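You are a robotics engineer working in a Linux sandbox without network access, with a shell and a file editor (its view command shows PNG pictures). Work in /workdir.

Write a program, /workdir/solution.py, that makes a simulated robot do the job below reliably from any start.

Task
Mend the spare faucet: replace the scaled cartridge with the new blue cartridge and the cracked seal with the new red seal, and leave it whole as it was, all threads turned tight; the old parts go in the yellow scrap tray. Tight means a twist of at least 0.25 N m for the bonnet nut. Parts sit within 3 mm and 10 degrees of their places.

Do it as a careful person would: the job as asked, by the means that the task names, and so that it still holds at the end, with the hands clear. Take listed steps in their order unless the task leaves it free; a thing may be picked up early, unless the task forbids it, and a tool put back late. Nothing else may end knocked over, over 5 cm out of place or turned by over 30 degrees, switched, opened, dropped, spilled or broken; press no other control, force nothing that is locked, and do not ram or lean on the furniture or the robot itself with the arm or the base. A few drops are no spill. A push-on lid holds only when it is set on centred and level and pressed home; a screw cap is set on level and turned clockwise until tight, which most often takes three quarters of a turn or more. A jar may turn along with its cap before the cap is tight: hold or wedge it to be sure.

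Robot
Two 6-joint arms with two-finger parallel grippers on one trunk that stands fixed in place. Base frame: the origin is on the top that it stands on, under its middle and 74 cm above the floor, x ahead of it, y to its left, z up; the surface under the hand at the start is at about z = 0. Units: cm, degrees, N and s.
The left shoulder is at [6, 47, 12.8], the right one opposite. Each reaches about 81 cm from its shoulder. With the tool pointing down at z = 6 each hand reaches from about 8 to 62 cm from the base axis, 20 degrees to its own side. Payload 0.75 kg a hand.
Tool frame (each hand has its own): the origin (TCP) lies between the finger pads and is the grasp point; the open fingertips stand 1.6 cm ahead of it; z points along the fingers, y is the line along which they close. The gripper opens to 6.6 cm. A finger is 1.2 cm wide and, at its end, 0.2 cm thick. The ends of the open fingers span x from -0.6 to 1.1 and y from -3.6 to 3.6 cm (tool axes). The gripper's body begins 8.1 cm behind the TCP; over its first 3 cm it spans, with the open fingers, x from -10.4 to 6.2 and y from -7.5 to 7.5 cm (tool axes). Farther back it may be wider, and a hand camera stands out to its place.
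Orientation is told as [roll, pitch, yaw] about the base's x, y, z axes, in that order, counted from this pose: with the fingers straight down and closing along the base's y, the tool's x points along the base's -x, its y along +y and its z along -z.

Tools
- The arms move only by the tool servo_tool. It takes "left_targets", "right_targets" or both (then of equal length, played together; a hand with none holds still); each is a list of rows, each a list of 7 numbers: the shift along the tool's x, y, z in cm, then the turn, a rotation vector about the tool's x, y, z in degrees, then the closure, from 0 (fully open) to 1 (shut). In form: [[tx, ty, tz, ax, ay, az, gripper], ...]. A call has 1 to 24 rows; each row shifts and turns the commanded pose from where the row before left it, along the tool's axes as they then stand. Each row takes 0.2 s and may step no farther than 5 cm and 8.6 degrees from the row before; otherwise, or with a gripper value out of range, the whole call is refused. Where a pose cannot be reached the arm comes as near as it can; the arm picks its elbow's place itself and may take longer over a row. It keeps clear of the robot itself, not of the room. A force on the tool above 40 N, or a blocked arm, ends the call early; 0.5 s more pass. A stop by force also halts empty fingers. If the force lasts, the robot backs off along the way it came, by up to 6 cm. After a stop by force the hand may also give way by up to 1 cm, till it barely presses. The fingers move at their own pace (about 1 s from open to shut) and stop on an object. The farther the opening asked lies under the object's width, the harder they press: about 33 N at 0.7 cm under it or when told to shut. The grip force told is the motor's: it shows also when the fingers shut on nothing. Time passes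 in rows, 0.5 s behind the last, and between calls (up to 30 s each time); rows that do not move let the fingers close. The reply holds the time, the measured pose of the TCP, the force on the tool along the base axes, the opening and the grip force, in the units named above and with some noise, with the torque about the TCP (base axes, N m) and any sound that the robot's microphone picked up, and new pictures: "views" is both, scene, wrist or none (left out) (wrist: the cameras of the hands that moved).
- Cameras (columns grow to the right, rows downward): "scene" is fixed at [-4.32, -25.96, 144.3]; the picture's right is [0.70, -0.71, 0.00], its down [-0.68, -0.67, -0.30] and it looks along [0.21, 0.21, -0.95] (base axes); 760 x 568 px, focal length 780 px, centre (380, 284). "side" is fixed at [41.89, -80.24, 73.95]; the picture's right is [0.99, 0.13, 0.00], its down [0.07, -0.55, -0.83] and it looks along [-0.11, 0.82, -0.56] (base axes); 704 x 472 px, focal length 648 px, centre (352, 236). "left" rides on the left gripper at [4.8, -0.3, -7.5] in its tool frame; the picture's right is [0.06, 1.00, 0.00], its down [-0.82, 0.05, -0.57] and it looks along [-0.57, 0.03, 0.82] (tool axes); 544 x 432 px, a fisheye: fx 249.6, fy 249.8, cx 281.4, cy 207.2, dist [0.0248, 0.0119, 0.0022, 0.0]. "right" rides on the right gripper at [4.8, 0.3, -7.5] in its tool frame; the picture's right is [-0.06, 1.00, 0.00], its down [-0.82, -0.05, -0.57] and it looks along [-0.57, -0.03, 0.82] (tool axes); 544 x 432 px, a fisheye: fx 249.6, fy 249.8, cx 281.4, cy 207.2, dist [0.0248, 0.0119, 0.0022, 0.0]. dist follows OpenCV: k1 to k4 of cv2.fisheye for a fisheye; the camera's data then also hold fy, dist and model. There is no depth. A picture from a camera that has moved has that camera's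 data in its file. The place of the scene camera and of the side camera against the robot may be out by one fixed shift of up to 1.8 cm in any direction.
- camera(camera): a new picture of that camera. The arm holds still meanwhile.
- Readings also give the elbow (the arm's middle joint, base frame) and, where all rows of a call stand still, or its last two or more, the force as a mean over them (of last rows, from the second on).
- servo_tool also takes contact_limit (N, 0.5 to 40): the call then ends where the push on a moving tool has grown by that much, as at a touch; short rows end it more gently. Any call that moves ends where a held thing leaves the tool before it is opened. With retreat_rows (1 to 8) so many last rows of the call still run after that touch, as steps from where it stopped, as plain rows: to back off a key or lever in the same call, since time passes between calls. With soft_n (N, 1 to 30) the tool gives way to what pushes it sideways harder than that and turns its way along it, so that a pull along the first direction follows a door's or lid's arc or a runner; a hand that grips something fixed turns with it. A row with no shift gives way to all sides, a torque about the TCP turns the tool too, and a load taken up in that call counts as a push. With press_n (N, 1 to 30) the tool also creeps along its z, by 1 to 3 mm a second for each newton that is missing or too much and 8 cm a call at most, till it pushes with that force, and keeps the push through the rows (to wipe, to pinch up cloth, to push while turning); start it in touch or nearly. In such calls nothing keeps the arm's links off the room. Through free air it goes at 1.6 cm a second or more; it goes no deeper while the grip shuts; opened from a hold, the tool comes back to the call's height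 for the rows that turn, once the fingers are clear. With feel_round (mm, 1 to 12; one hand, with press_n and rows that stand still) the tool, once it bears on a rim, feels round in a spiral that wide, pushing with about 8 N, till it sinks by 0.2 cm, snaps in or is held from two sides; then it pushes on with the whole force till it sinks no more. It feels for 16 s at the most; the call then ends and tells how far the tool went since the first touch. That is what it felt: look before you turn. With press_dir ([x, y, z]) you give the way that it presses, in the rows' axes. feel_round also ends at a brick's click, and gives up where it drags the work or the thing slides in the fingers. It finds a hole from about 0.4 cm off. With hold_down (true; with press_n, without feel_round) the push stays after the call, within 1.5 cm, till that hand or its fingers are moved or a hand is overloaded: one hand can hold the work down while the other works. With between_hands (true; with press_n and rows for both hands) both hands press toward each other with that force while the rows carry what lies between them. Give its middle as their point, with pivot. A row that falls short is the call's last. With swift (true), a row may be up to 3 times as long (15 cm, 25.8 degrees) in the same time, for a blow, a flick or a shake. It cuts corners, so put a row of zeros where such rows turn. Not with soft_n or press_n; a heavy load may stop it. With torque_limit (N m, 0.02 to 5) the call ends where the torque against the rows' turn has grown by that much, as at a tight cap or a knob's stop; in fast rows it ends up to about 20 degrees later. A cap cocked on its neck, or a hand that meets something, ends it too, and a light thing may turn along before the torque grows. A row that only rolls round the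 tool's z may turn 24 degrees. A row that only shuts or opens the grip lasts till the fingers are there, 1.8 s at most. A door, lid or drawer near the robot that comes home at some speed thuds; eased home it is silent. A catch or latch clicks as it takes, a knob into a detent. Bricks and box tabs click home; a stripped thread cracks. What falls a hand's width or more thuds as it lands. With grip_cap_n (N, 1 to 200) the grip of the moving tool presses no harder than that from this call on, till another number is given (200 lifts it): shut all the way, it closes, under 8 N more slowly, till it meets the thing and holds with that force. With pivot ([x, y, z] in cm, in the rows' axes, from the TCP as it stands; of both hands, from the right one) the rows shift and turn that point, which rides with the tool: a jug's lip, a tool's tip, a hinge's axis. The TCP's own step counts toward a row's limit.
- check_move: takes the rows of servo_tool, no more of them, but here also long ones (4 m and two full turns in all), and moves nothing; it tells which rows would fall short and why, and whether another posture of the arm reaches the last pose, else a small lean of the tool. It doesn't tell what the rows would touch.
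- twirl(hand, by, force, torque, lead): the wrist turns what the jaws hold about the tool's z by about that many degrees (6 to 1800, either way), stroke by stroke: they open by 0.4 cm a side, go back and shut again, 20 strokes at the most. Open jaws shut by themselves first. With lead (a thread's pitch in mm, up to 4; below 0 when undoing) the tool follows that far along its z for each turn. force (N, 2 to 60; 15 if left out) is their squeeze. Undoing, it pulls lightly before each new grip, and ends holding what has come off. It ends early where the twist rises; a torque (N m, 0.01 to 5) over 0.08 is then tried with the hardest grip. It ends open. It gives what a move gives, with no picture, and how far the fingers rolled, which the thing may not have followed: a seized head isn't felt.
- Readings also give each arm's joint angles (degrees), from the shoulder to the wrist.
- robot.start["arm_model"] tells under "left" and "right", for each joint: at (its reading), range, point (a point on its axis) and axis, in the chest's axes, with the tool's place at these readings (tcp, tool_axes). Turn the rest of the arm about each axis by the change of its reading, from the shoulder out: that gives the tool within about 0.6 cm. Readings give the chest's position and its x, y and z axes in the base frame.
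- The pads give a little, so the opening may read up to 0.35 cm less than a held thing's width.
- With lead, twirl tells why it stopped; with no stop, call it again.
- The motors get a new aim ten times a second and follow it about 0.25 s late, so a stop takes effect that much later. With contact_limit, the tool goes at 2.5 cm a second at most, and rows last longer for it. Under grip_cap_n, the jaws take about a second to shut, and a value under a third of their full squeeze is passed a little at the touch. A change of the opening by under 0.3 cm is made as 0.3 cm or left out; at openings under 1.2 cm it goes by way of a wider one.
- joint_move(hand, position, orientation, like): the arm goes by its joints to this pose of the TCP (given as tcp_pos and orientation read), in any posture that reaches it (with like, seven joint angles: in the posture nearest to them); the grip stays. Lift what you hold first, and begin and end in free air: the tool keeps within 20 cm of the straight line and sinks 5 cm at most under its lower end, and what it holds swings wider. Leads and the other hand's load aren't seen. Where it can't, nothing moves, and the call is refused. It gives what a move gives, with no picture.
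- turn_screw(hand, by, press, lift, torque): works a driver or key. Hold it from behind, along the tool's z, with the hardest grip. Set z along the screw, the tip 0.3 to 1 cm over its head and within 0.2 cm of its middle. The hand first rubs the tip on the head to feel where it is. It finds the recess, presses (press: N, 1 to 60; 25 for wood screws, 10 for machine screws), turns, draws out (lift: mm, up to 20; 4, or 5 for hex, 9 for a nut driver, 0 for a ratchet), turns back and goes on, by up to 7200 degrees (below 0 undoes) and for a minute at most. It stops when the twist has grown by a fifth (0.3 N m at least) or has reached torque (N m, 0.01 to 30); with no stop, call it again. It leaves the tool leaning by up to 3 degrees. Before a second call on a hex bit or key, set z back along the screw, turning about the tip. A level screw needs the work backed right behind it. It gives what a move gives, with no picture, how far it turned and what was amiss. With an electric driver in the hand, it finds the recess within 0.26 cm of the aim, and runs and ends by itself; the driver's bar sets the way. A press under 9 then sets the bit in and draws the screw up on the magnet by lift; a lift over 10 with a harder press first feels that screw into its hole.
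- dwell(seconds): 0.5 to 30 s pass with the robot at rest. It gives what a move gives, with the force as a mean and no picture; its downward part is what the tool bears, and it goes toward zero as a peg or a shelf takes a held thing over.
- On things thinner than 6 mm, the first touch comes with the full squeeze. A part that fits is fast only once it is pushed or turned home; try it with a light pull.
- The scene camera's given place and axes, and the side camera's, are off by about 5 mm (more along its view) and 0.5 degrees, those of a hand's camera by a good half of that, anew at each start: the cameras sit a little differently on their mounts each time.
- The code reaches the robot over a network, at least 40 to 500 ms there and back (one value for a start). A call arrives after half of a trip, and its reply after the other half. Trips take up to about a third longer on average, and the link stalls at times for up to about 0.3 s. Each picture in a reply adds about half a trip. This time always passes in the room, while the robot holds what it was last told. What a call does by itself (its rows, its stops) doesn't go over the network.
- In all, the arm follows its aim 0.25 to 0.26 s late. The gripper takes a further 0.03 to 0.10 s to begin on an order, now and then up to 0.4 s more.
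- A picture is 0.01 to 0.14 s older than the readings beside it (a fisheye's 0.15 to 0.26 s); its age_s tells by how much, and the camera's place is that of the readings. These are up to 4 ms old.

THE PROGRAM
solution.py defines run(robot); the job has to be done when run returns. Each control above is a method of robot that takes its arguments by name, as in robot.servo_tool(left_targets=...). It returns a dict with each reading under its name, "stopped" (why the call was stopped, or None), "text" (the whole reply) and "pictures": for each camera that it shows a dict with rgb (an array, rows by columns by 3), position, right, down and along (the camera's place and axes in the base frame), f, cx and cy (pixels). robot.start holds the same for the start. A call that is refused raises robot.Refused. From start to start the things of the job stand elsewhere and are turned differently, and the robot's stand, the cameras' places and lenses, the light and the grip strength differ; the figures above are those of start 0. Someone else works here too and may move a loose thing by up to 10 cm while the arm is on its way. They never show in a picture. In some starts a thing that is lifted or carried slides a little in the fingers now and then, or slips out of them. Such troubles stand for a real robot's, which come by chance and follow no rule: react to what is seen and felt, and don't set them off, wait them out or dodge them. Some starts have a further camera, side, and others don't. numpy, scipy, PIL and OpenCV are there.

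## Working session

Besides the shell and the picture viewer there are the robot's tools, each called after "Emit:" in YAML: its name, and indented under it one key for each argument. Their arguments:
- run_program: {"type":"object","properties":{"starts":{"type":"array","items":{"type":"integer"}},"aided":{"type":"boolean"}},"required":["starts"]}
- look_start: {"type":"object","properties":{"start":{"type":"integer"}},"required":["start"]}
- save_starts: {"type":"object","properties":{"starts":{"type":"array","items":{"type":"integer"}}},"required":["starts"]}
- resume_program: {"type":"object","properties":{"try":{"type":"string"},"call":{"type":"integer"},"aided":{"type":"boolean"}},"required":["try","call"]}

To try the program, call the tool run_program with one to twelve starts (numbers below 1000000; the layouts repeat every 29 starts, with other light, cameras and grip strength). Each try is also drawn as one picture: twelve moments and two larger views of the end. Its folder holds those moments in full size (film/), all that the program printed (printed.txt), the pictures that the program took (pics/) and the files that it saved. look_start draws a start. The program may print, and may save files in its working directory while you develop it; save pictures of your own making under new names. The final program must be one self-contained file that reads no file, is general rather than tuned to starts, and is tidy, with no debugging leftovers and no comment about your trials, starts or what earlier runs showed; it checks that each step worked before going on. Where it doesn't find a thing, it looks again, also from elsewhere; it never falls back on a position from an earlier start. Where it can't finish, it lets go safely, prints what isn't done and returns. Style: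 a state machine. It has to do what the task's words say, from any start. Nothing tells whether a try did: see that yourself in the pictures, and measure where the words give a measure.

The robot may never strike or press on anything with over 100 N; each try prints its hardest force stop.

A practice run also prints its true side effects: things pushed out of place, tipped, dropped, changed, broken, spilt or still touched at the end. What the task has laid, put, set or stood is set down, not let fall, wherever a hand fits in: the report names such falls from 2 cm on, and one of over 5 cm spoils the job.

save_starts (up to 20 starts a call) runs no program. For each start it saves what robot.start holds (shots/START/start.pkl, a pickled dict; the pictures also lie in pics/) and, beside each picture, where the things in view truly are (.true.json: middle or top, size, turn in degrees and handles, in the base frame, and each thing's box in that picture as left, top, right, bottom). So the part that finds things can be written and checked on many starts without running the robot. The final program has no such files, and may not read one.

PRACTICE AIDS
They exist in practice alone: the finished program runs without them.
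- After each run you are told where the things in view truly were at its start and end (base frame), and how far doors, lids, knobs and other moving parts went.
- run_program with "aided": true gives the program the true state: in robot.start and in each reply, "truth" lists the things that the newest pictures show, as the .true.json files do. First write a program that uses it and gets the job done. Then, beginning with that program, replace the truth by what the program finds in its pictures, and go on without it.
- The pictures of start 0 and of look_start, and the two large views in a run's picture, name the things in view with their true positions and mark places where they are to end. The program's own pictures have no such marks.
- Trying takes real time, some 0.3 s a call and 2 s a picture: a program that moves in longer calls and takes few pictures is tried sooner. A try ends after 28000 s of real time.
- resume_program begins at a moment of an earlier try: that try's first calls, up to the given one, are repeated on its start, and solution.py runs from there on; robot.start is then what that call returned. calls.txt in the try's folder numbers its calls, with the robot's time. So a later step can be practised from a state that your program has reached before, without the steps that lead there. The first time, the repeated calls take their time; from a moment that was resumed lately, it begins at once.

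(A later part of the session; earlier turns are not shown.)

```bash
cd /workdir; cat src/d_arm.py
```

```text
# ---------------------------------------------------------------- one arm

SHOULDER, ELBOW, WRIST = 1, 2, 4
JOINT_SETS = ([0, 0, 0, 1, 1, 1], [0, 1, 0, 1, 1, 1], [1, 0, 1, 1, 1, 1], [1, 1, 1, 1, 1, 1])
FINGERTIPS = grid([-0.2, 0.9], [-4.0, 4.0], [1.6])
HAND_CORNERS = vec([0.5, -6.0, -0.9], [0.5, 6.0, -0.9], [6.4, 0, -7.0], [-10.4, 0, -8.1])
HAND_BODY = grid([-10.4, 6.2], [-7.5, 7.5], [-8.1, -20])


def falls_short(text):
    return any(float(cm) > 1.0 or float(turn) > 3 for cm, turn in re.findall(r"short by ([\d.]+) cm and ([\d.]+) deg", text))


class Arm:
    """Moves one hand in the work frame. It keeps an estimate of how the true pose differs from
    the one read (an offset for each joint and one for the shoulder), renewed by the pictures."""
    FRICTION = np.radians([0.15, 0.78, 0.42, 0.2, 0.28, 0.28])  # how far a joint trails its aim
    STIFFNESS, SLACK_TORQUE = 14600, vec(80, 20)  # of shoulder and elbow, in N cm
    PLAY = np.radians([0.2, 0.3, 0.3, 0.7, 0.7, 1.2])
    FIRST_DOUBT = np.diag(np.r_[np.radians([1.0, 0.7, 0.7, 2.5, 2.5, 2.5]), 2.0, 2.0, 0.5] ** 2)
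    INWARD = 75  # how far the shoulder may swing toward the trunk

    def __init__(self, robot, side, frame, bench):
        self.robot, self.side, self.frame, self.bench = robot, side, frame, bench
        self.kin = Kinematics(robot.start, side)
        self.sign = 1 if side == "left" else -1
        self.easy = self.kin.limits + np.radians([4, -4])
        self.easy[0, 1], self.easy[2, 0], self.easy[4, 0] = np.radians([self.INWARD + 1, 15, 5])
        self.error, self.doubt, self.strain = np.zeros(9), self.FIRST_DOUBT, np.zeros(6)
        self.closure, self.grasp, self.held, self.held_width, self.heard = 0.0, None, None, 0.0, ""
        self.mounts, self.misses = [], []
        self._read(robot.start)
        self.seen_at = self.q

    def _read(self, reply):
        self.reply = reply
        rough = np.radians(reply[self.side + "_joint angles"])[Kinematics.JOINTS]
        self.q = self.kin.inverse(read_pose(reply, self.side), rough)[0]
        self.width = reply[self.side + "_width"]

    def pose(self, q=None):
        return self.frame.inverse() @ self.kin.forward((self.q if q is None else q) + self.error[:6])[0].plus(self.error[6:])

    def jacobian(self):
        J = self.kin.forward(self.q + self.error[:6])[1]
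        return np.vstack([self.frame.R.T @ J[:3], self.frame.R.T @ J[3:]])

    def solve(self, pose, near):
        q, miss = self.kin.inverse((self.frame @ pose).plus(-self.error[6:]), near + self.error[:6])
        return q - self.error[:6], miss

    def shoulder(self):
        return self.frame.local(self.kin.points[1] + self.error[6:])

    def outward(self, p):
        """The heading from the shoulder to a point."""
        return bearing(p - self.shoulder())

    def rolled(self):
        """The wrist's roll, counted anticlockwise from above."""
        return self.sign * np.degrees(self.q[5])

    def twist(self, pose):
        """About how far the wrist is rolled in a pose."""
        return wrap(pose.yaw - self.outward(pose.back(20).p))

    def posture(self, pose):
        """Joint angles for a pose, with the elbow up and the wrist bent down, and by how much they miss it."""
        q = self.kin.home.copy()
        q[0] = self.kin.axes[0, 2] * np.radians(self.outward(pose.back(20).p) + self.frame.yaw)
        q[5] = self.sign * np.radians(self.twist(pose))
        return self.solve(pose, q)

    def reaches(self, pose, spare=4):
        """Tells whether the arm takes the pose with so many degrees to spare in each joint."""
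        q, miss = self.posture(pose)
        return miss < 0.05 and np.degrees(np.minimum(q - self.easy[:, 0], self.easy[:, 1] - q).min()) > spare

    def eased(self, pose):
        """The pose, leaned outward if the arm needs that to reach it."""
        across = rot_z(self.outward(pose.p)) @ vec(0, -1, 0)
        leaned = (Pose(pose.p, rot(np.radians(lean) * across) @ pose.R) for lean in (0, 7, 14, 22, 30))
        return next(filter(self.reaches, leaned), pose)

    def may_pass(self, poses):
        """Tells whether the joints can follow through these poses and the robot lets them."""
        try:
            self.path(poses, 4.0)
        except Trouble:
            return False
        last, q, rows = self.kin.forward(self.q)[0], self.q, []
        for pose in poses:
            q = self.solve(pose, q)[0]
            step = last.inverse() @ self.kin.forward(q)[0]
            rows.append([float(v) for v in (*step.p, *np.degrees(rot_vector(step.R)), self.closure)])
            last = last @ step
        text = self.robot.check_move(**{self.side + "_targets": rows})["text"]
        NCALL[0] += 1; dbg("  check", poses[-1].p, text[:300])  # DEV
        return "short by" not in text

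    # ---- moving

    def send(self, rows, **options):
        """One call of the servo; tells whether it ran to its end."""
        rows = [[float(v) for v in row] for row in rows]
        self._read(self.robot.servo_tool(**{self.side + "_targets": rows}, **options))
        self.strain[[SHOULDER, ELBOW]] = self.felt_strain()
        logged(self, rows, options)  # DEV
        self.heard += " ".join(line for line in self.reply["text"].splitlines() if line.startswith("heard"))
        part, stopped = self.held, self.reply["stopped"] or ""
        slack = self.closure < 1 and self.reply[self.side + "_grip_force"] < 0.7
        if part and (self.width < 0.4 * self.held_width or slack or "left the tool" in stopped):
            part.pose, part.where, self.held = self.pose() @ part.pose, None, None
            raise Trouble("the %s slipped from the hand" % part.name)
        return not stopped and not falls_short(self.reply["text"])

    def felt_strain(self):
        """How far the aims of shoulder and elbow lie past these joints, by the force reading."""
        tool, J = self.kin.forward(self.q)
        levers = J[:3] + np.cross(J[3:].T, tool.back(20).p - tool.p).T
        return (self.SLACK_TORQUE - self.reply[self.side + "_wrist_force"] @ levers[:, [SHOULDER, ELBOW]]) / self.STIFFNESS

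    def still(self, count):
        return [[0] * 6 + [self.closure]] * count

    def path(self, poses, step):
        """Joint angles along straight lines through the poses, one set for each row."""
        last, q, joints = self.pose(), self.q, []
        for pose in poses:
            change = pose.change_from(last)
            count = int(np.ceil(max(np.linalg.norm(change[:3]) / step, np.degrees(np.linalg.norm(change[3:])) / 7.5, 1)))
            for t in np.arange(1, count + 1) / count:
                q, miss = self.solve(last.changed(t * change), q)
                joints.append(q)
            beyond = np.abs(q - self.kin.limits.mean(1)) > np.ptp(self.kin.limits, axis=1) / 2
            if miss > 1.0 or beyond.any() or q[0] > max(np.radians(self.INWARD), self.q[0] + 0.01):
                raise Trouble("the %s hand does not reach %s" % (self.side, np.round(pose.p, 1)))
            last = pose
        return joints

    def follow(self, joints, look=False, touching=False, insist=False, **options):
        """Runs through joint angles, aiming past each by what the joint's friction holds back; with `insist`, a joint
        that stuck gets more. A joint that is to stay is relieved of its strain. The strain that is left is reckoned
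        from the aim, from the way each joint went and from the force."""
        start, last, lead, rows = self.q, self.q, np.zeros(6), []
        aim = self.kin.forward(self.q + self.strain)[0]
        for q in joints:
            moving, way = np.abs(q - last) > np.radians(0.04), np.sign(q - last)
            push = self.FRICTION + 0.5 * insist * np.clip(way * self.strain - self.FRICTION, 0, self.FRICTION)
            lead, last = np.where(moving, way * push, lead), np.where(moving, q, last)
            before, aim = aim, self.kin.forward(last + lead)[0]
            step = before.inverse() @ aim
            turn = rot_vector(step.R)
            parts = int(max(np.linalg.norm(step.p) / 4.95, np.degrees(np.linalg.norm(turn)) / 8.55)) + 1
            rows += [[*step.p @ rot(turn * k / parts) / parts, *np.degrees(turn / parts), self.closure] for k in range(parts)]
        rows += self.still(2 * look)
        self.strain = np.zeros(6)
        for k in range(0, len(rows), 24):
            if not self.send(rows[k:k + 24], **options, **({"views": "wrist"} if look and k + 24 >= len(rows) else {})):
                return False
        aimed, went = last + lead - self.q, self.q - start
        far = np.abs(np.subtract(joints, start)).max(0) > np.radians(2.5)
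        shown = np.where(far, lead, np.where(np.abs(went) > np.radians(0.1), np.sign(went) * self.FRICTION, aimed))
        shown = aimed.copy() if touching else np.clip(shown, -1.5 * self.FRICTION, 1.5 * self.FRICTION)
        shown[[SHOULDER, ELBOW]] = self.felt_strain()
        self.strain = np.where(far.any() and not touching, shown, (aimed + shown) / 2)
        return True

    def unload(self):
        """Stops the hand from bearing on what it touches."""
        if np.any(np.abs(self.strain) > 1.3 * self.FRICTION):
            self.follow([self.q])

    def move(self, *poses, step=4.0, look=False):
        """Goes through the poses; with `look` it returns a view from the last one."""
        for _ in range(2):
            if self.follow(self.path(poses, step), look):
                return self.look(self.reply["pictures"][self.side]) if look else None
            if "left the tool" not in (self.reply["stopped"] or ""):
                break
        raise Trouble("the %s hand was held up on its way" % self.side)

    def route(self, goal):
        """Poses that lead up over all that stands in the way, across with the joints turning evenly, and down."""
        now, things = self.pose(), self.bench.obstacles()
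        load = np.vstack([FINGERTIPS, HAND_CORNERS] + ([self.held.pose.place(self.held.points)] if self.held else []))
        way = np.vstack([np.linspace(now.p, goal.p, 8)] + [self.pose(q).p for q in np.linspace(self.q, self.posture(goal)[0], 12)])
        top = things[level_length(things[:, None] - way).min(1) < 13, 2].max(initial=6) + 0.8

        def lifted(pose):
            height = top - (load @ pose.R[2]).min()
            return self.eased(pose.at_height(height)) if height > pose.p[2] + 0.2 else pose

        first, last = lifted(now), lifted(goal)
        start, end = self.solve(first, self.q)[0], self.posture(last)[0]
        count = int((np.degrees(np.abs(end - start)) / [20, 30, 30, 40, 40, 60]).max()) + 1
        across = [lifted(self.pose(q)) for q in np.linspace(start, end, count + 1)[1:-1]]
        return [first] * (first is not now) + across + [last] * (last is not goal) + [goal]

    def travel(self, goal, look=False):
        return self.move(*self.route(goal), look=look)

    def rest(self):
        """Withdraws to the arm's own side."""
        now = self.frame @ self.pose()
        if now.p[1] * self.sign < 38 or now.p[2] < 22:
            self.travel(self.frame.inverse() @ Pose(vec(24, 42 * self.sign, 26), attitude(0)))

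    def settle(self, pose, tolerance=0.07, depth=0.15, tries=4):
        """Corrects the pose by small steps, with as few of the large joints as will do, since these stick most."""
        scale = vec(tolerance, tolerance, depth, *np.radians([1.0, 1.0, 1.2]))
        for k in range(tries):
            miss, J = pose.change_from(self.pose()) / scale, self.jacobian() / scale[:, None]
            dbg("  settle", miss[:3] * scale[:3], np.degrees(miss[3:] * scale[3:]))  # DEV
            if np.abs(miss).max() <= 1:
                break
            for joints in JOINT_SETS:
                step = np.linalg.lstsq(J * joints, miss, rcond=None)[0]
                if np.abs(J @ step - miss).max() < 0.7:
                    break
            if not self.follow([self.q + step], insist=k > 0):
                raise Trouble("the %s hand was held up" % self.side)
        dbg("  settled", pose.p - self.pose().p)  # DEV

    def arc(self, joint, distance, way=UP):
        """The steps by which one joint alone goes a distance along `way`. At the faucet's height the shoulder takes
        the hand straight up or down; the wrist, which is the finest, takes a leaning hand inward as it sinks."""
        step = np.eye(6)[joint] * distance / (way @ self.jacobian()[:3, joint])
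        return np.outer(np.linspace(0, 1, 2 + int(abs(distance) / 0.35))[1:], step)

    def swing(self, joint, distance, **options):
        self.follow(self.q + self.arc(joint, distance), **options)

    def lower(self, z):
        """Sinks to a height by short swings of the shoulder."""
        for k in range(7):
            above = self.pose().p[2] - z
            dbg("  lower", self.pose().p, "%.2f" % above)  # DEV
            if above < 0.1:
                break
            self.swing(SHOULDER, -min(above - 0.03, 0.3), insist=k > 0)

    def sink(self, pose, stride=0.9, unload=True):
        """Goes down to the pose in short stages, or till something holds the hand up; returns how far it stays above."""
        for _ in range(14):
            before = self.pose().p[2]
            stage = max(pose.p[2], before - stride)
            if before - stage < 0.08:
                break
            self.follow(self.path([pose.at_height(stage)], 0.35), touching=True, contact_limit=22)
            dbg("  sink", pose.at_height(stage).p - self.pose().p)  # DEV
            if before - self.pose().p[2] < 0.4 * (before - stage):
                break
        if unload:
            self.unload()
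        return self.pose().p[2] - pose.p[2]

    def press(self, force, **options):
        self.send(self.still(7), press_n=force, press_dir=[float(v) for v in -UP @ self.pose().R], **options)

    def grip(self, width, **options):
        self.closure = float(np.clip(1 - width / FULL_OPEN, 0, 1))
        self.send(self.still(1), **options)
        return self.width

    def squashes(self):
        """Tells whether what the hand holds has given way to the grip."""
        return self.held.solid is SEAL and self.width < 0.92 * self.grasp.width

    def roll(self, angle, rows=1, look=False, **options):
        """Rolls the wrist to an angle; tells whether it got there."""
        turn = self.rolled() - angle
        rows = max(rows, int(abs(turn) / 23.9) + 1)
        shown = {"views": "wrist"} if look else {}
        return self.send([[0, 0, 0, 0, 0, turn / rows, self.closure]] * rows + self.still(2 * look), **options, **shown)

    # ---- seeing

    def look(self, picture=None):
        """A view posed in the work frame, whose landmarks have renewed the arm's error and the faucet's place."""
        if picture is None:
            reply = self.robot.camera(camera=self.side)
            logged_picture(self, reply)  # DEV
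            picture = reply["pictures"][self.side]
        view = View(picture)
        given = read_pose(self.reply, self.side).inverse() @ view.pose
        if self.held is None and len(self.mounts) < 7 and self.width > 3:
            position, quality = fit_mount(view.posed(given), self.width)
            self.mounts += [position] * int(quality > 0.3 or not self.mounts)
            self.mount = Pose(np.median(self.mounts, 0), given.R)
            dbg("  mount", self.side, position, round(quality, 2), self.width)  # DEV
        view.mask_hand(self.mount, self.width)
        travel = np.abs(self.q - self.seen_at)
        drift = np.r_[0.6 * np.minimum(travel, self.PLAY) + np.radians(0.03), [0.01 + 0.05 * travel[:3].max()] * 3]
        self.doubt, self.seen_at = self.doubt + np.diag(drift ** 2), self.q
        view.pose = self.pose() @ self.mount
        view.marks = self._use_landmarks(view) if view.pose.p[2] > 14 else np.zeros(3)
        view.pose = self.pose() @ self.mount
        logged_look(self, view, picture)  # DEV
        return view

    def _use_landmarks(self, view):
        """Where too few landmarks fit, the error is sought afresh. Returns how many of each kind were used."""
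        J, hand = self.jacobian(), self.pose()
        A = np.block([[J[:3] + np.cross(J[3:].T, view.pose.p - hand.p).T, self.frame.R.T], [J[3:], np.zeros((3, 3))]])
        cover = self.bench.loose_bulk() + (self.held.bulk(hand) if self.held else Solid())
        fit = fit_landmarks(view, A @ self.doubt @ A.T, self.bench.faucet, cover)
        if fit.marks.sum() < 0.6 * fit.expected:
            afresh = fit_landmarks(view, A @ (self.doubt + 2 * self.FIRST_DOUBT) @ A.T, self.bench.faucet, cover)
            dbg("  AFRESH", fit.marks, fit.expected, afresh.marks, afresh.expected)  # DEV
            if afresh.marks[0] > 50 and afresh.marks.sum() > max(90, 0.75 * afresh.expected):
                fit, self.doubt = afresh, self.doubt + 2 * self.FIRST_DOUBT
        spread, change, marks = A @ self.doubt @ A.T, fit.camera.change_from(view.pose), fit.marks
        surprise = change @ np.linalg.solve(spread + np.diag(np.r_[[0.1] * 3, np.radians([0.3] * 3)] ** 2), change)
        dbg("  marks", self.side, marks, "change", change[:3], np.degrees(change[3:]), "of", fit.expected, "surprise %.1f" % surprise)  # DEV
        if marks.sum() < 30:
            return np.zeros(3)
        if surprise > 25:
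            self.doubt = self.doubt + np.diag(np.r_[self.PLAY, 0.1, 0.1, 0.1] ** 2)
            return np.zeros(3)
        self.error = self.error + self.doubt @ A.T @ np.linalg.solve(spread, change)
        self.doubt = np.linalg.inv(np.linalg.inv(self.doubt) + A.T @ fit.told @ A)
        if marks[1:].sum() > 20:
            self.bench.faucet = fit.faucet
        return marks
```

```bash
cd /workdir; cat src/e_bench.py
```

```text
# ---------------------------------------------------------------- what is known about the things

PEG, PIN = vec(-4, -24, 1.7), vec(-5, 23, 1.7)  # fixtures of the board: the new seal's holder, and a thin pin
TRAY_INSIDE, UNDER_SPOUT = (-4.5, 4.5, -6.0, 6.0, 0.4), (-9.6, 0.0, -1.6, 1.6, 7.0)
COMPASS = [rot_z(heading)[:, 0] for heading in range(0, 360, 15)]
PAD = vec(0.3, 0, 0.8)
TIP = FINGER[1] * [1, 0, 1]


def blueness(red, green, blue):
    return (blue - np.maximum(red, 0.5 * (red + green))) / (blue + 30)


def redness(red, green, blue):
    return (red - green - np.abs(green - blue)) / (red + 30)


def inside(box, X, margin=0.0):
    return (np.minimum(X[..., 0] - box[0], box[1] - X[..., 0]) > margin) & (np.minimum(X[..., 1] - box[2], box[3] - X[..., 1]) > margin)


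class Grasp(Pose):
    """A tool pose in a part's own frame, with the part's width there, the opening to come with and its merit.
    Jaws that come askew turn the part into line with them; `square` is the pose that results."""

    def __new__(cls, pose, width, opening, merit=0.0, square=None):
        grasp = super().__new__(cls, *pose)
        grasp.width, grasp.opening, grasp.merit, grasp.square = width, opening, merit, square or pose
        return grasp


class Part:
    """A thing of the job. `where` is "faucet", "hand", "loose" or None while it is not found, and `pose` counts
    from the faucet, the tool or the work frame accordingly. The point `pad` of the tool takes it `hold` above its
    foot, where it is `width` wide. It must be centred over the faucet from the height `entry` down, has gone in
    when its foot is under `sunk`, and is home at `seat`. While it is held, `up` is that direction of its own which
    is to point up when it is set down, and `detour` tells that it has to be, to be taken anew by a grasp in `wanted`.
    `fell` tells that it left the hand without being set down, and `beyond` names a hand that did not get at it."""

    def __init__(self, name, solid, width=0.0, hold=0.0, seat=0.0, sunk=0.0, entry=0.0, symmetry=0, new=False):
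        self.name, self.solid, self.width, self.hold = name, solid, width, hold
        self.seat, self.sunk, self.entry, self.symmetry, self.new = seat, sunk, entry, symmetry, new
        self.pad, self.squeeze = (vec(0.45, 0, 1.3), 10) if solid is SEAL else (PAD, 200)
        self.tint, self.grey = {SEAL: redness, CARTRIDGE: blueness}.get(solid), solid in (SEAL, LEVER) and not new
        self.points = solid.edges[np.unique(np.round(solid.edges[:, :3] / 0.8), axis=0, return_index=True)[1], :3]
        self.height = solid.edges[:, 2].max()
        self.middle = UP * min(self.height / 2, 2.0)
        self.opening = min(2 * level_length(solid.edges[:, :3][solid.edges[:, 2] < 1]).max() + 1.4, FULL_OPEN)
        self.where, self.pose = (None, None) if new or not seat else ("faucet", upright(z=seat))
        self.up, self.detour, self.wanted, self.fell, self.beyond, self.misfits = UP, False, [], False, None, 0

    def bulk(self, carrier=upright()):
        return Solid(bulk=self.solid.bulk).moved(carrier @ self.pose)

    def standing(self, up):
        """Its pose on the ground over the origin with this direction of its own pointing up."""
        R = rot_y(-np.degrees(np.arccos(up[2]))) @ rot_z(-bearing(up))
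        return Pose(vec(*-(R @ self.middle)[:2], -(self.solid.edges[:, :3] @ R[2]).min()), R)

    def stance(self, up):
        """How it is set down when about this direction is to point up."""
        return self.standing(unit(up * [1, 1, 0]) if abs(up[2]) < 0.7 else np.sign(up[2]) * UP)

    def stances(self):
        """How it may rest by itself, and how it may lean on something."""
        resting, leaning = {CARTRIDGE: ([0, 90], [65, 90, 115]), SEAL: ([0], [20, 50, 80])}.get(self.solid, ([0, 90, 180], [30, 70, 110, 150]))
        return [[self.standing(rot_y(tilt) @ UP) for tilt in tilts] for tilts in (resting, leaning)]

    def fallen(self):
        return self.where == "loose" and self.pose.tilt > 45

    def perched(self):
        return self.where == "loose" and self.pose.place(self.middle)[2] > 9

    def grasp(self, heading, lean):
        R = attitude(heading, lean)
        return Grasp(Pose(UP * self.hold - R @ self.pad, R), self.width, self.opening)

    def holds(self):
        """Points, jaw lines and widths by which it may be taken: the usual ones, and those for cramped places."""
        if self.solid is CARTRIDGE and self.fallen():
            body, collar, stem = ([(UP * z, way, width) for way in COMPASS[:12]] for z, width in ((2.3, 3.05), (4.4, 1.9), (5.9, 1.05)))
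            return body, collar + stem
        usual = [(UP * self.hold, way, self.width) for way in COMPASS[:12:self.symmetry // 15 or 1]]
        wall = {SEAL: (1.27, 0.2, 0.5), NUT: (1.7, 2.4, 1.2), DOME: (1.9, 3.8, 1.4)}.get(self.solid)
        walls = [(wall[0] * way + UP * wall[1], way, wall[2]) for way in COMPASS] if wall else []
        faces = [((self.width / 2 - 0.6) * way + UP * self.height / 2, UP, self.height) for way in COMPASS]
        return usual, [] if self.perched() else walls + faces * (self.solid in (NUT, DOME))

    def level_grasps(self, holds=None, leans=(15, 0, -15, 30, -30)):
        """Grasps with level jaws by which the loose part may be moved."""
        usual, cramped = holds or self.holds()
        up, grasps = self.pose.R[2], []
        least = min(abs(up @ line) for _, line, _ in usual + cramped)
        for k, (point, line, width) in enumerate(usual + cramped):
            if abs(up @ line) < least + 0.12 and (k < len(usual) or up @ (point - self.middle) > -0.7):
                for R in (attitude(bearing(self.pose.R @ line) + turn, lean) for lean in leans for turn in (-90, 90)):
                    tool = self.pose.inverse() @ Pose(self.pose.place(point) - R @ self.pad, R)
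                    merit = -1.0 * (k >= len(usual)) - 1.5 * (R[2, 2] > -0.85)
                    grasps.append(Grasp(tool, width, self.opening if k < len(usual) else width + 1.1, merit))
        return grasps

    def any_grasps(self):
        """The level grasps, and for a long part that may lie along something also narrow, shallow ones that lean sideways."""
        grasps = self.level_grasps(leans=(15, 0, -15, 30, -30, 43, -43, 55))
        for grasp in grasps * (self.solid in (LEVER, CARTRIDGE)):
            tool = self.pose @ grasp
            for skew in (0, -15, 15, -28, 28):
                R = rot(np.radians(skew) * np.cross(tool.R[:, 1], UP)) @ tool.R
                skewed = Pose(tool.place(self.pad) + 0.3 * UP - R @ self.pad, R)
                grasps.append(Grasp(self.pose.inverse() @ skewed, grasp.width, grasp.width + 0.8, grasp.merit - 1.5 - abs(skew) / 15, grasp))
        return grasps

    def righting_grasps(self):
        """The grasps from which a quarter turn about the jaws' line brings a fallen part nearer to upright."""
        return [grasp for grasp in self.level_grasps((self.holds()[0], []), (52, -38)) if grasp.R[2, 2] < 0 or self.pose.tilt > 135]


class Lever(Part):
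    """It rests on its hub and on the end of its handle. A fallen one is taken by that end and reared up aslant,
    so that it topples a quarter turn nearer to upright when it is let go."""
    RESTS = unit(vec([0.19, 0, 1], [0.03, 0, -1], [0.09, 1, 0], [0.09, -1, 0]))

    def __init__(self):
        super().__init__("lever", LEVER, 2.8, 1.3, 14.6, 15.3, 15.95, symmetry=360)
        self.middle = vec(-2.5, 0, 1.5)

    def stance(self, up):
        by_end = self.pose.local(self.pad)[0] < -5.5
        return self.standing(unit(np.abs(self.pose.R[1]) - [1, 0, 0]) if by_end else self.RESTS[(self.RESTS @ up).argmax()])

    def stances(self):
        leaning = [unit(vec(pitch, *way[:2])) for pitch, step in ((0, 3), (0.4, 6), (-0.4, 6)) for way in COMPASS[::step]]
        return [[self.standing(up) for up in ups] for ups in (self.RESTS, leaning)]

    def handle(self, x):
        return [(vec(x, 0, 1.85), vec(0, 1, 0), 2.14 + 0.09 * x), (vec(x, 0, 1.85), UP, 0.7)]

    def holds(self):
        ways = COMPASS[:12:2] if self.pose.tilt > 135 else [] if self.fallen() else COMPASS[4:9:4]
        hub = [(UP * (0.5 if self.fallen() else self.hold), way, self.width) for way in ways]
        return [(UP * self.hold, vec(0, 1, 0), self.width), (UP * 1.2, UP, 2.5)], hub + self.handle(-2.8) + self.handle(-4.0) + self.handle(-5.2)

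    def righting_grasps(self):
        return [grasp for grasp in self.level_grasps((self.handle(-6.3), []), (45, 37, 29, -45, -37, -29)) if grasp.R[0, 2] > 0]


class Bench:
    """Keeps the places of the faucet and the parts, and finds them in views."""

    def __init__(self):
        self.faucet, self.nudge, self.lost, self.snags = upright(), np.zeros(3), False, []
        self.lever = Lever()
        self.dome = Part("dome", DOME, 5.2, 2.5, 9.9, 10.6, 13.0)
        self.nut = Part("bonnet nut", NUT, 4.4, 1.45, 10.3, 11.15, 11.4)
        self.old_seal = Part("cracked seal", SEAL, 2.9, 0.2, 12.27)
        self.old_cartridge = Part("scaled cartridge", CARTRIDGE, 0.9, 6.6, 8.45, symmetry=90)
        self.cartridge = Part("new cartridge", CARTRIDGE, 0.9, 6.6, 8.45, 8.85, 11.3, symmetry=90, new=True)
        self.seal = Part("new seal", SEAL, 2.9, 0.2, 12.27, 12.6, 13.4, new=True)
        self.tray = Part("tray", TRAY, symmetry=180)
        self.parts = [self.lever, self.dome, self.nut, self.old_seal, self.old_cartridge, self.cartridge, self.seal, self.tray]

    def at(self, where, but=None):
        return [part for part in self.parts if part.where == where and part is not but]

    def axis(self):
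        """The faucet's pose as the last close view showed it."""
        return self.faucet.plus(self.nudge)

    def pose_of(self, part):
        return self.axis() @ part.pose if part.where == "faucet" else part.pose

    def column(self):
        return sum((part.solid.moved(part.pose) for part in self.at("faucet")), BODY)

    def top(self):
        return self.column().edges[:, 2].max()

    def loose_bulk(self, but=None):
        return sum((part.bulk() for part in self.at("loose", but) if part is not self.tray), Solid())

    def faucet_bulk(self, but=None):
        body = Solid(bulk=BODY.bulk + [lambda X: (np.abs(X - [-1.5, 0, 2.2]) < [8.4, 7.4, 1.4]).all(-1)])
        return sum((part.bulk(self.axis()) for part in self.at("faucet", but)), body.moved(self.axis()))

    def obstacles(self, but=None):
        """Points on everything that stands up from the board, but for one part and what that is slipped over."""
        pegs = [peg + self.seal.points * [size, size, 1] for peg, size in ((PEG, 1.0), (PIN, 0.5))
                if not (but and but.where == "loose" and level_length(peg - but.pose.p) < 1.2)]
        points = [self.faucet.place(np.vstack([BODY.edges[::29, :3], SLAB_RIM[0][::2]])), *pegs, *self.snags]
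        points = np.vstack(points + [self.pose_of(part).place(part.points) for part in self.at("faucet", but) + self.at("loose", but)])
        return points[level_length(but.pose.local(points)) > but.width / 2] if but and but.perched() else points

    def in_tray(self, p, margin=0.0):
        return inside(TRAY_INSIDE, (self.tray.pose or upright(999)).local(p), margin)

    def scrapped(self, part):
        return part.where == "loose" and self.in_tray(part.pose.place(part.middle), 0.8)

    def ground(self, p, part=None):
        """The height of what a part would stand on here."""
        if part is not self.tray and inside(SLAB, self.faucet.local(p)):
            return SLAB[4]
        if part is not self.tray and self.in_tray(p):
            return self.tray.pose.p[2] + TRAY_INSIDE[4]
        if part and part.solid is SEAL and level_length(PEG - p) < 1.2:
            return PEG[2]
        return BOARD[4] * inside(BOARD, p)

    def side_spots(self, sign):
        """Places on one side of the faucet: on the board, and on the table in front of it."""
        spots = grid(np.arange(-9, 13.1, 1.5), sign * np.arange(10, 27.1, 1.4), [BOARD[4]])
        spots = [p for p in spots if not self.in_tray(p, -1) and not inside(SLAB, self.faucet.local(p))]
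        return spots + list(grid([-16, -19], sign * np.arange(10, 29, 3), [0]))

    def tray_spots(self):
        return list(self.tray.pose.place(grid(np.arange(-2, 2.1, 1.0), np.arange(-3.5, 3.6, 1.0), [TRAY_INSIDE[4]])))

    # ---- sighting things that are about where they were

    def sight_faucet(self, view, cover=Solid()):
        """Tells whether the faucet shows where the landmarks put it."""
        pose, share = fit_solid(view, self.column(), self.faucet, doubt_of([0.15, 0.15, 0.12], [0.1, 0.1, 0.4]), cover)
        shift, slab_seen = pose.p - self.faucet.p, view.marks[1:].sum() > 20
        dbg("  faucet %.2f" % share, self.faucet.p[:2], "%.1f" % self.faucet.yaw, "shift", shift, truth_faucet())  # DEV
        if share > 0.33:
            self.nudge = shift * (0.5 if slab_seen else 1.0)
        self.lost = share < 0.2 and not slab_seen
        return not self.lost

    def sight_loose(self, view, part, slack=0.5, enough=0.33):
        """Renews a loose part's pose; tells whether enough of it shows."""
        cover = self.loose_bulk(part) + self.faucet_bulk()
        turn = vec(0.3, 0.3, 4.0) if part.pose.tilt < 5 else vec(1.5, 1.5, 4.0)
        pose, share = fit_solid(view, part.solid, part.pose, doubt_of([slack, slack, 0.2], turn), cover)
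        dbg("  loose", part.name, "%.2f" % share, pose.p, "%.0f/%.0f" % (pose.yaw, pose.tilt), "moved", pose.p - part.pose.p, truth_part(part))  # DEV
        if share > 0.33:
            part.pose = pose
        return share > enough

    def sight_held(self, view, arm):
        """Renews a held part's pose, which may have slid or turned between the pads; tells whether it shows."""
        part, view = arm.held, view.posed(arm.mount)
        cover = Solid(bulk=self.faucet_bulk().bulk).moved(arm.pose().inverse())
        solid = narrowed(SEAL.moved(part.pose), arm.width / arm.grasp.width).moved(part.pose.inverse()) if arm.squashes() else part.solid

        def tried(turn, slack):
            pivot = Pose(part.pad, rot_y(turn)) @ upright(*-part.pad)
            doubt = doubt_of([0.12, 0.05, 0.12], [0.8, 2.0, 1.0], (pivot @ part.pose).p - part.pad)
            return fit_solid(view, solid, pivot @ part.pose, doubt * slack, cover)

        pose, share = tried(0, 1)
        for enough, turns in ((0.5, [0]), (0.35, range(-120, 121, 15))):
            if share < enough:
                fits = {turn: tried(turn, [4, 1, 4, 1, 5, 2]) for turn in turns}
                slid = fits[max(fits, key=lambda turn: fits[turn][1] - 0.001 * abs(turn))]
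                pose, share = slid if slid[1] > max(share + 0.08, 0.8 * enough) else (pose, share)
        dbg("  held", part.name, "%.2f" % share, (arm.pose() @ pose).p, "tilt %.1f" % (arm.pose() @ pose).tilt, "slid", pose.p - part.pose.p, truth_part(part))  # DEV
        if share > 0.28:
            part.pose = pose
        return share > 0.28

    def sight_lug(self, view, pose):
        """Seen from the side, how clearly the lug of a cartridge in this pose shows."""
        cover = self.faucet_bulk() + Solid(bulk=CARTRIDGE.bulk).moved(pose)
        score = scan_solid(view, LUG, pose, doubt_of([0.02] * 3, [0.1, 0.1, 1.5]), cover, 200)[1]
        dbg("  lug %.2f yaw %.0f" % (score, pose.yaw), truth_part(self.cartridge))  # DEV
        return score

    def sight_seal(self, view, seal):
        """Tells whether a seal lies round the cartridge's collar: the new one is red, the old one greyer than the collar."""
        axis = self.axis().p

        def ring(radius, z, span=90):
            turns = bearing(view.pose.p - axis) + np.arange(-span, span + 1, 6)
            return view.project(np.array([axis + rot_z(turn) @ vec(radius, 0, z) for turn in turns]))

        if seal.new:
            rings = np.vstack([ring(1.27, z, 180) for z in (12.6, 13.1, 13.6)])
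            dbg("  seal red", np.percentile(redness(*sample(view.soft, rings).T), [50, 75, 85, 95]), truth_part(seal))  # DEV
            return np.percentile(redness(*sample(view.soft, rings).T), 85) > 0.15
        return np.percentile(sample(view.warmth, ring(1.27, 12.6)), 25) < np.median(sample(view.warmth, ring(0.76, 13.38))) - 0.02

    def gauge(self, view, part, low, high, cover=Solid(), slack=1.0):
        """The height of a part's foot on the faucet's axis, and how well it shows there."""
        axis, cover = self.axis(), cover + self.faucet_bulk(part)
        doubt = doubt_of([0.06 * slack, 0.06 * slack, 0.2], [slack, slack, 1.5 * slack])
        fits = [fit_solid(view, part.solid, axis @ upright(z=z), doubt, cover) for z in np.arange(low, high + 0.3, 0.6)]
        pose, share = max(fits, key=lambda fit: fit[1])
        dbg("  gauge", part.name, "%.2f" % share, axis.local(pose.p), "tilt %.1f" % pose.tilt, truth_part(part))  # DEV
        return axis.local(pose.p)[2], share

    # ---- searching

    def tinted_spots(self, views, part):
        """Where small patches of the part's colour show in the views, the clearest first."""
        xs, ys, window = np.arange(-32, 22, 0.4), np.arange(-72, 34, 0.4), np.ones((13, 13), np.uint8)
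        cells, total = grid(xs, ys, [2.3]).reshape(len(xs), len(ys), 3), 0
        for view in views:
            tint = np.maximum(part.tint(*cv2.split(view.soft)) - 0.03, 0) * view.clear
            strength = sample(tint, view.project(cells))
            total = total + cv2.GaussianBlur(strength, (0, 0), 3.0) - 3 * cv2.GaussianBlur(strength, (0, 0), 12.0)
        peaks = (total == cv2.dilate(total, window)) & (total > 0.008) & inside((-32, BOARD[1] + 1, -48, 14), cells)
        dbg("  spots", part.name, np.sort(total[peaks])[::-1][:4], cells[peaks][np.argsort(-total[peaks])[:1]], truth_part(part))  # DEV
        return list(cells[peaks][np.argsort(-total[peaks])[:3]])

    def search_faucet(self, view):
        faucet, quality = find_slab(view, self.faucet)
        dbg("  SLAB search", faucet.p, faucet.yaw, quality)  # DEV
        if quality > 0.35 and view.marks[1:].sum() < 20:
            self.faucet = faucet
        self.nudge, self.lost = np.zeros(3), False

    def search_tray(self, view):
        """Looks for the tray by its colour and where it last was; tells whether it shows."""
        tray, (pose, quality) = self.tray, find_tray(view)
        guesses = [pose, pose @ upright(yaw=90)] * int(quality > 0.3) + ([tray.pose] if tray.pose else [])
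        doubt, cover = doubt_of([0.8, 0.8, 0.1], [0.3, 0.3, 5.0]), self.loose_bulk() + self.faucet_bulk()
        fits = [fit_solid(view, TRAY, guess.at_height(self.ground(guess.p, tray)), doubt, cover) for guess in guesses]
        dbg("  TRAY %.2f" % quality, *["%.2f %s %.0f" % (s, p.p, p.yaw) for p, s in fits], truth_part(tray))  # DEV
        pose, share = max(fits, key=lambda fit: fit[1], default=(None, 0.0))
        if share > 0.42:
            tray.where, tray.pose = "loose", pose
        return share > 0.42


Find = namedtuple("Find", "weight share pose leaning")
WEIGHT = attrgetter("weight")


class Search:
    """The search for a part that may rest anywhere and lean on anything. It goes by the strong edges that nothing
    else accounts for, and all its views have to agree."""

    def __init__(self, bench, part):
        self.bench, self.part, self.views, self.finds = bench, part, [], []
        self.stances, self.height = part.stances(), 2.0
        self.cover, self.things = bench.loose_bulk(part) + bench.faucet_bulk(), cKDTree(bench.obstacles(part))

    def known_edges(self, eye):
        bench = self.bench
        solids = [block(*BOARD[:4], 0, BOARD[4]), (block(*SLAB[:4], BOARD[4], SLAB[4]) + bench.column()).moved(bench.axis())]
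        solids += [other.solid.moved(other.pose) for other in bench.at("loose", self.part)]
        solids += [Solid(block(*TRAY_INSIDE, 2.5).edges).moved(bench.tray.pose)] if bench.tray.where else []
        return np.vstack([solid.outline(eye)[:, :3] for solid in solids])

    def plausible(self, view, pose):
        """Tells whether there is room for the part in this pose, and the colour there is right."""
        part, points = self.part, pose.place(self.part.points)
        in_wall = self.bench.in_tray(points, -0.6) & ~self.bench.in_tray(points, -0.1) & (points[:, 2] < 3.0)
        if np.any([in_wall] + [test(points) for test in self.cover.bulk], 0).mean() > 0.03:
            return False
        colours = sample(view.soft, view.project(pose.place(part.points * [0.84, 0.84, 1]))).T
        if part.grey and np.percentile(np.ptp(colours, axis=0) / (colours.max(0) + 30), 20) > 0.42:
            return False
        level = np.percentile(part.tint(*colours), 75) if part.tint else 0
        return level > 0.03 if part.new else level < 0.15

    def propped(self, pose):
        """Tells whether there is something known that the part could lean on in this pose."""
        points = pose.place(self.part.points)
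        return self.things.query(points)[0].min() < 0.8 or 0 < inside(BOARD, points).mean() < 1

    def grounded(self, view, pose):
        """The pose, slid along the line of sight till the part rests on what is under it."""
        middle = pose.place(self.part.middle)
        rise = self.bench.ground(middle, self.part) - pose.place(self.part.solid.edges[:, :3])[:, 2].min()
        return pose.plus((view.pose.p - middle) * rise / (view.pose.p - middle)[2])

    def doubt(self, pose, shift, leaning):
        tilt = 25 * shift if leaning else 0.3
        return doubt_of([shift, shift, shift if leaning else 0.15], [tilt, tilt, 12 * shift], -pose.R @ self.part.middle)

    def weigh(self, views, pose, leaning):
        """Fits the pose to the views in turn. The share of its edges that they show is lessened where little of it
        is in sight, and where it leans."""
        solid, shares, counts = self.part.solid, [], []
        pose = self.grounded(views[-1][0], pose) if len(views) == 1 else pose
        for _, view in views * (1 + leaning):
            pose = fit_solid(view, solid, pose, self.doubt(pose, 0.3, leaning), self.cover)[0]
        for plain, view in views:
            fitted, share = fit_solid(view, solid, pose, self.doubt(pose, 0.1, leaning), self.cover, pose if len(views) == 1 else None)
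            shown = len(seen_edges(plain, solid, fitted, self.cover)[0]) / len(solid.outline(fitted.local(view.pose.p)))
            shares.append((share * min(shown / 0.8, 1) - leaning * (0.05 if self.propped(pose) else 0.18)) * self.plausible(view, fitted))
            counts.append(len(seen_edges(view, solid, fitted, self.cover)[0]))
        return Find(np.mean(shares) * np.sqrt(sum(counts)), np.mean(shares), pose, leaning)

    def spots(self, view, centre, radius):
        """The places on the ground round a centre at which the view shows any edges."""
        spots = centre + grid(*[np.arange(-radius, radius + 0.1)] * 2, [0])
        spots = np.array([vec(*p[:2], self.bench.ground(p, self.part)) for p in spots[level_length(spots - centre) <= radius]])
        busy = sample(cv2.GaussianBlur(np.linalg.norm(view.grain, axis=-1) ** 3, (0, 0), 10.0), view.project(spots + UP * self.part.middle[2]))
        return spots[(busy > 0.01) & (spots[:, 0] < BOARD[1] + 2)]

    def add(self, plain, centre, radius):
        """Tries the part in each stance round a place in a further view. Returns the find that fits all views best."""
        part, view = self.part, plain.bold(self.known_edges(plain.pose.p))
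        spots, finds = self.spots(view, centre, radius), [Find(0.0, 0.0, upright(*centre), False)]
        for leaning, stances in enumerate(self.stances if len(spots) else []):
            for stance in stances * int(max(finds, key=WEIGHT).share < 0.66 or not leaning):
                yaws = range(0, (part.symmetry or 1) if abs(stance.R[2, 2]) > 0.999 else 360, 15)
                poses = sweep_solid(view, part.solid, [upright(yaw=yaw) @ stance for yaw in yaws], spots, 40)
                poses = [pose for pose in poses if self.plausible(view, pose)][:10]
                scans = sorted((scan_solid(view, part.solid, pose, self.doubt(pose, 0.5, leaning), self.cover, 400) for pose in poses), key=lambda scan: -scan[1])
                finds += [self.weigh([(plain, view)], pose, leaning) for pose, _ in scans[:2]]
        self.views.append((plain, view))
        self.finds += sorted(finds, key=WEIGHT)[-5:]
        if len(self.views) > 1:
            self.finds = [self.weigh(self.views, find.pose, find.leaning) for find in self.finds]
        best = max(self.finds, key=WEIGHT)
        for draw in DRAWS[1:21] if len(self.views) > 1 and best.leaning else ():
            best = max(best, self.weigh(self.views, best.pose.changed(self.doubt(best.pose, 0.8, True) @ draw), True), key=WEIGHT)
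        self.finds.append(best)
        dbg("  SEARCH", part.name, radius, len(self.views), "%.2f %s %.0f/%.0f" % (best.share, best.pose.place(part.middle), best.pose.yaw, best.pose.tilt), best.leaning, truth_part(part))  # DEV
        return best


class TopSearch(Search):
    """The search for a part that has caught askew on top of the faucet."""

    def __init__(self, bench, part):
        super().__init__(bench, part)
        self.stances, self.height = [[], self.stances[0][:1] + self.stances[1]], bench.top() - 1

    def spots(self, view, centre, radius):
        span = np.arange(-1.6, 1.7, 0.8) * (1 + level_length(self.part.middle) / 2.5)
        return self.bench.axis().place(grid(span, span, self.bench.top() - np.arange(0, 5, 0.8)))

    def grounded(self, view, pose):
        return pose
```

```bash
cd /workdir; cat src/g_job.py
```

```text
# ---------------------------------------------------------------- the job as a state machine

OPPOSITE = {"left": "right", "right": "left"}


class Job:
    """Each state is a method that returns the next one's name, or raises Trouble and is entered again."""
    STEPS = {"survey": "find the faucet", "lever_off": "take the lever off", "dome_off": "take the dome off",
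             "undo_nut": "undo the bonnet nut", "nut_off": "take the nut off", "scrap_seal": "scrap the cracked seal",
             "scrap_cartridge": "scrap the scaled cartridge", "fit_cartridge": "fit the new cartridge",
             "fit_seal": "fit the new seal", "nut_on": "put the nut on", "tighten_nut": "tighten the nut",
             "dome_on": "put the dome on", "lever_on": "put the lever on", "check": "check the work"}

    def __init__(self, robot):
        self.robot, self.bench, self.hands, self.visits = robot, Bench(), {}, Counter()

    def use(self, side=None):
        """The hand on that side, or else the one nearer to the faucet; the other one withdraws."""
        left, right = (level_length(self.bench.faucet.p - self.hands[s].shoulder()) for s in ("left", "right"))
        side = side or ("right" if right < left - 4 else "left")
        self.hands[OPPOSITE[side]].rest()
        return self.hands[side]

    def locate(self, hand, part):
        """Finds a part that is lost. What the hand does not find or get at, the other one sets down midway between them."""
        other, bench = self.hands[OPPOSITE[hand.side]], self.bench
        if part.beyond == hand.side or other.held is part:
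            self.use(other.side)
            if part.where is None:
                other.find(part)
            if part.where == "loose":
                other.take(part, other.choose_grasp(part, part.any_grasps()))
                other.lift()
            if part.where == "hand":
                other.put([p for p in bench.side_spots(1) + bench.side_spots(-1) if abs(other.frame.place(p)[1]) < 12])
            self.use(hand.side)
        if part.where is None:
            hand.find(part)

    def survey(self):
        bench, pictures = self.bench, self.robot.start["pictures"]
        if self.visits["survey"] > 1:
            pictures = {name: self.robot.camera(camera=name)["pictures"][name] for name in pictures}
        fixed = [View(pictures[name]) for name in ("scene", "side") if name in pictures]
        frame, quality = find_board(fixed[0])
        if quality < 0.5 and len(fixed) > 1:
            frame, quality = find_board(fixed[1])
        dbg("board", frame.p, frame.yaw, quality)  # DEV
        self.hands = self.hands or {side: Hand(self.robot, side, frame, bench) for side in ("left", "right")}
        if quality < 0.4:
            for hand in self.hands.values():
                hand.frame = upright(30)
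                hand.rest()
            raise Trouble("the board with the faucet is not to be found")
        views = [view.posed(frame.inverse() @ view.pose) for view in fixed]
        for side, hand in self.hands.items():
            hand.frame = frame
            views.append(hand.look(pictures[side]))
        bench.search_tray(views[-2]) or bench.search_tray(views[0])
        for part in (bench.cartridge, bench.seal):
            part.pose = next((upright(*p) for p in bench.tinted_spots(views, part)), None)
        hand = self.use()
        if hand.side == "left":
            hand.find_tray()
        else:
            hand.find(bench.cartridge)
        return "lever_off"

    # ---- taking it apart

    def park(self, hand, part):
        """Takes a part off the faucet, or up from where it has fallen, and stands it on the board."""
        self.locate(hand, part)
        if part.where == "faucet":
            hand.take_off(part)
        if part.fallen() or part.perched():
            self.fetch(hand, part)
        if part.where == "hand":
            hand.put(self.bench.side_spots(hand.sign))

    def lever_off(self):
        self.park(self.use(), self.bench.lever)
        return "dome_off"

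    def dome_off(self):
        self.park(self.use(), self.bench.dome)
        return "undo_nut"

    def undo_nut(self):
        hand = self.use()
        hand.enter_nut()
        try:
            for _ in range(6 if self.visits["nut_off"] == 0 else 2):
                hand.regrip_nut(-165)
                hand.roll(165)
        finally:
            hand.leave_nut()
        return "nut_off"

    def nut_off(self):
        hand, nut = self.use(), self.bench.nut
        if nut.where == "faucet":
            hand.take(nut, hand.working_grasps(nut)[0])
            tool, before = hand.pose(), hand.carried().p[2]
            hand.raise_by(1.1, step=0.25)
            if hand.carried().p[2] < before + 0.4:
                hand.sink(tool)
                hand.release("faucet")
                return "undo_nut"
            hand.pull_off()
        self.park(hand, nut)
        return "scrap_seal"

    def scrap(self, hand, part):
        """Sees to it that a part which is off the faucet ends in the tray. One that fell there is set down anew."""
        self.locate(hand, part)
        if part.where == "loose" and (part.fell or not self.bench.scrapped(part)):
            grasp, part.fell = hand.choose_grasp(part, part.any_grasps()), False
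            if grasp or not self.bench.scrapped(part):
                hand.take(part, grasp)
                hand.lift()
        if part.where == "hand":
            hand.find_tray()
            hand.put(self.bench.tray_spots())
        if part.where is None:
            hand.find(part)
        if not self.bench.scrapped(part):
            raise Trouble("the %s is not seen in the tray" % part.name)

    def scrap_seal(self):
        hand, part = self.use("left"), self.bench.old_seal
        self.locate(hand, part)
        if part.where == "faucet":
            hand.peel(part, self.bench.old_cartridge)
        self.scrap(hand, part)
        return "scrap_cartridge"

    def scrap_cartridge(self):
        hand, part = self.use("left"), self.bench.old_cartridge
        self.locate(hand, part)
        if part.where == "faucet":
            hand.take_off(part)
        self.scrap(hand, part)
        return "fit_cartridge"

    # ---- building it up

    def fetch(self, hand, part):
        """Lifts a loose part by a working grasp. Till one can be made, it is set down anew: turned up by a quarter
        if it has fallen over, or else where the hand gets at it. So is one that has twice failed to go on."""
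        grasps = hand.working_grasps(part)
        if hand.held is part and not part.detour:
            part.misfits += 1
            part.detour, part.wanted = part.misfits % 2 == 0, grasps[::len(grasps) // 6 + 1]
        for _ in range(6):
            if hand.held is part and part.detour:
                hand.put(self.bench.side_spots(hand.sign))
                if not part.wanted:
                    part.where = None
            self.locate(hand, part)
            if part.where != "loose":
                return
            fallen = part.fallen()
            if part.solid is CARTRIDGE and not fallen:
                hand.find_lug(part)
            wanted = part.righting_grasps() if fallen else grasps
            grasp = hand.choose_grasp(part, wanted)
            if grasp is None:
                hand.take(part, hand.choose_grasp(part, part.any_grasps(), wanted))
                part.detour, part.wanted = True, wanted[::len(wanted) // 6 + 1]
            else:
                hand.take(part, grasp)
                if fallen:
                    part.detour, part.up = True, unit(part.up * (part.up @ grasp.R[:, 2]) - grasp.R[:, 2])
            hand.lift(9.0 if fallen and part.solid is LEVER else 3.0)
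        raise Trouble("the %s cannot be got into the hand as it is needed" % part.name)

    def refit(self, hand, part):
        """Brings a part onto the faucet and lets it go there."""
        self.fetch(hand, part)
        if part.where == "faucet" and part.pose.p[2] > part.sunk:
            hand.take_off(part)
        if part.where == "hand":
            hand.fit()

    def fit_cartridge(self):
        hand, part = self.use("right"), self.bench.cartridge
        self.refit(hand, part)
        if 0.25 < hand.proud(part) < 1.0:
            hand.tamp(part, 0, 15)
            hand.proud(part)
        if part.pose.p[2] > part.seat + 0.25:
            raise Trouble("the new cartridge is not home")
        part.pose = upright(z=part.seat)
        return "fit_seal"

    def fit_seal(self):
        hand, bench, part = self.use("right"), self.bench, self.bench.seal
        self.fetch(hand, part)
        if part.where == "hand":
            hand.slip_over()
        part.pose = upright(z=part.seat)
        if not bench.sight_seal(hand.over_faucet(), part):
            part.where, part.pose = None, bench.pose_of(part)
            raise Trouble("the new seal is not seen round the cartridge")
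        return "nut_on"

    def nut_on(self):
        self.refit(self.use(), self.bench.nut)
        return "tighten_nut"

    def tighten_nut(self):
        hand, nut = self.use(), self.bench.nut
        hand.enter_nut()
        try:
            for stroke in range(16):
                foot = hand.regrip_nut(105)
                if stroke % 4 == 3 and foot > nut.seat + 0.55:
                    hand.press(8)
                if hand.roll(-105, rows=24, torque_limit=0.3):
                    continue
                note("stop", hand)  # DEV
                if foot > nut.seat + 0.35:
                    hand.roll(165)
                    continue
                hand.regrip_nut(0)
                if not hand.roll(-16, rows=11, torque_limit=0.33):
                    note("tight", hand)  # DEV
                    nut.pose = upright(z=nut.seat)
                    return "dome_on"
                note("not tight", hand)  # DEV
        finally:
            hand.leave_nut()
        raise Trouble("the nut does not get tight")

    def snap_on(self, hand, part, opening):
        """Fits a part and presses it till it snaps."""
        if part.where != "faucet":
            hand.heard = ""
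        self.refit(hand, part)
        for force in (28, 30, 30, None):
            proud = hand.proud(part)
            if proud < 0.25 and ("snap" in hand.heard or force is None):
                part.pose = upright(z=part.seat)
                return
            if force is None or part.seat + proud > part.sunk:
                raise Trouble("the %s does not snap home" % part.name)
            hand.tamp(part, opening, force)

    def dome_on(self):
        self.snap_on(self.use(), self.bench.dome, 2.9)
        return "lever_on"

    def lever_on(self):
        self.snap_on(self.use(), self.bench.lever, 1.3)
        return "check"

    def check(self):
        hand, bench = self.use("left"), self.bench
        for part in (bench.old_seal, bench.old_cartridge):
            if part.where == "loose":
                view = hand.overlook(part.pose.p, 14)
                if not bench.sight_loose(view, part):
                    part.where = None
                if not bench.sight_loose(view, bench.tray):
                    hand.find_tray()
            self.scrap(hand, part)
        hand.rest()
        return "done"

    # ---- after trouble

    def recover(self):
        for hand in self.hands.values():
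            if hand.held is None and hand.closure > 0.99:
                hand.grip(min(max(hand.width, hand.held_width) + 1.4, FULL_OPEN))
        if self.bench.lost:
            hand = next((hand for hand in self.hands.values() if hand.held), None) or self.use()
            self.bench.search_faucet(hand.overlook(self.bench.faucet.p, 28))

    def give_up(self, state):
        """Sets down what the hands hold, on a free spot or else right below, and withdraws them."""
        for hand in self.hands.values():
            for step in (lambda: hand.held and hand.put(self.bench.side_spots(hand.sign)),
                         lambda: hand.held and hand.sink(hand.pose().at_height(2), 2.5),
                         lambda: hand.held and hand.release("loose"), hand.rest):
                try:
                    step()
                except (Trouble, self.robot.Refused) as trouble:
                    print("while letting go:", trouble)
        names = list(self.STEPS)
        print("Not done:", "; ".join(self.STEPS[name] for name in names[names.index(state):]))


def run(robot):
    job, state = Job(robot), "survey"
    while state != "done":
        job.visits[state] += 1
        if job.visits[state] > 10:
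            return job.give_up(state)
        try:
            entered(job, state)  # DEV
            job.recover()
            state = getattr(job, state)()
        except (Trouble, robot.Refused) as trouble:
            print("%s: %s" % (job.STEPS[state], trouble))
            dbg("TROUBLE", state, trouble)  # DEV
    print("The faucet is mended.")
```

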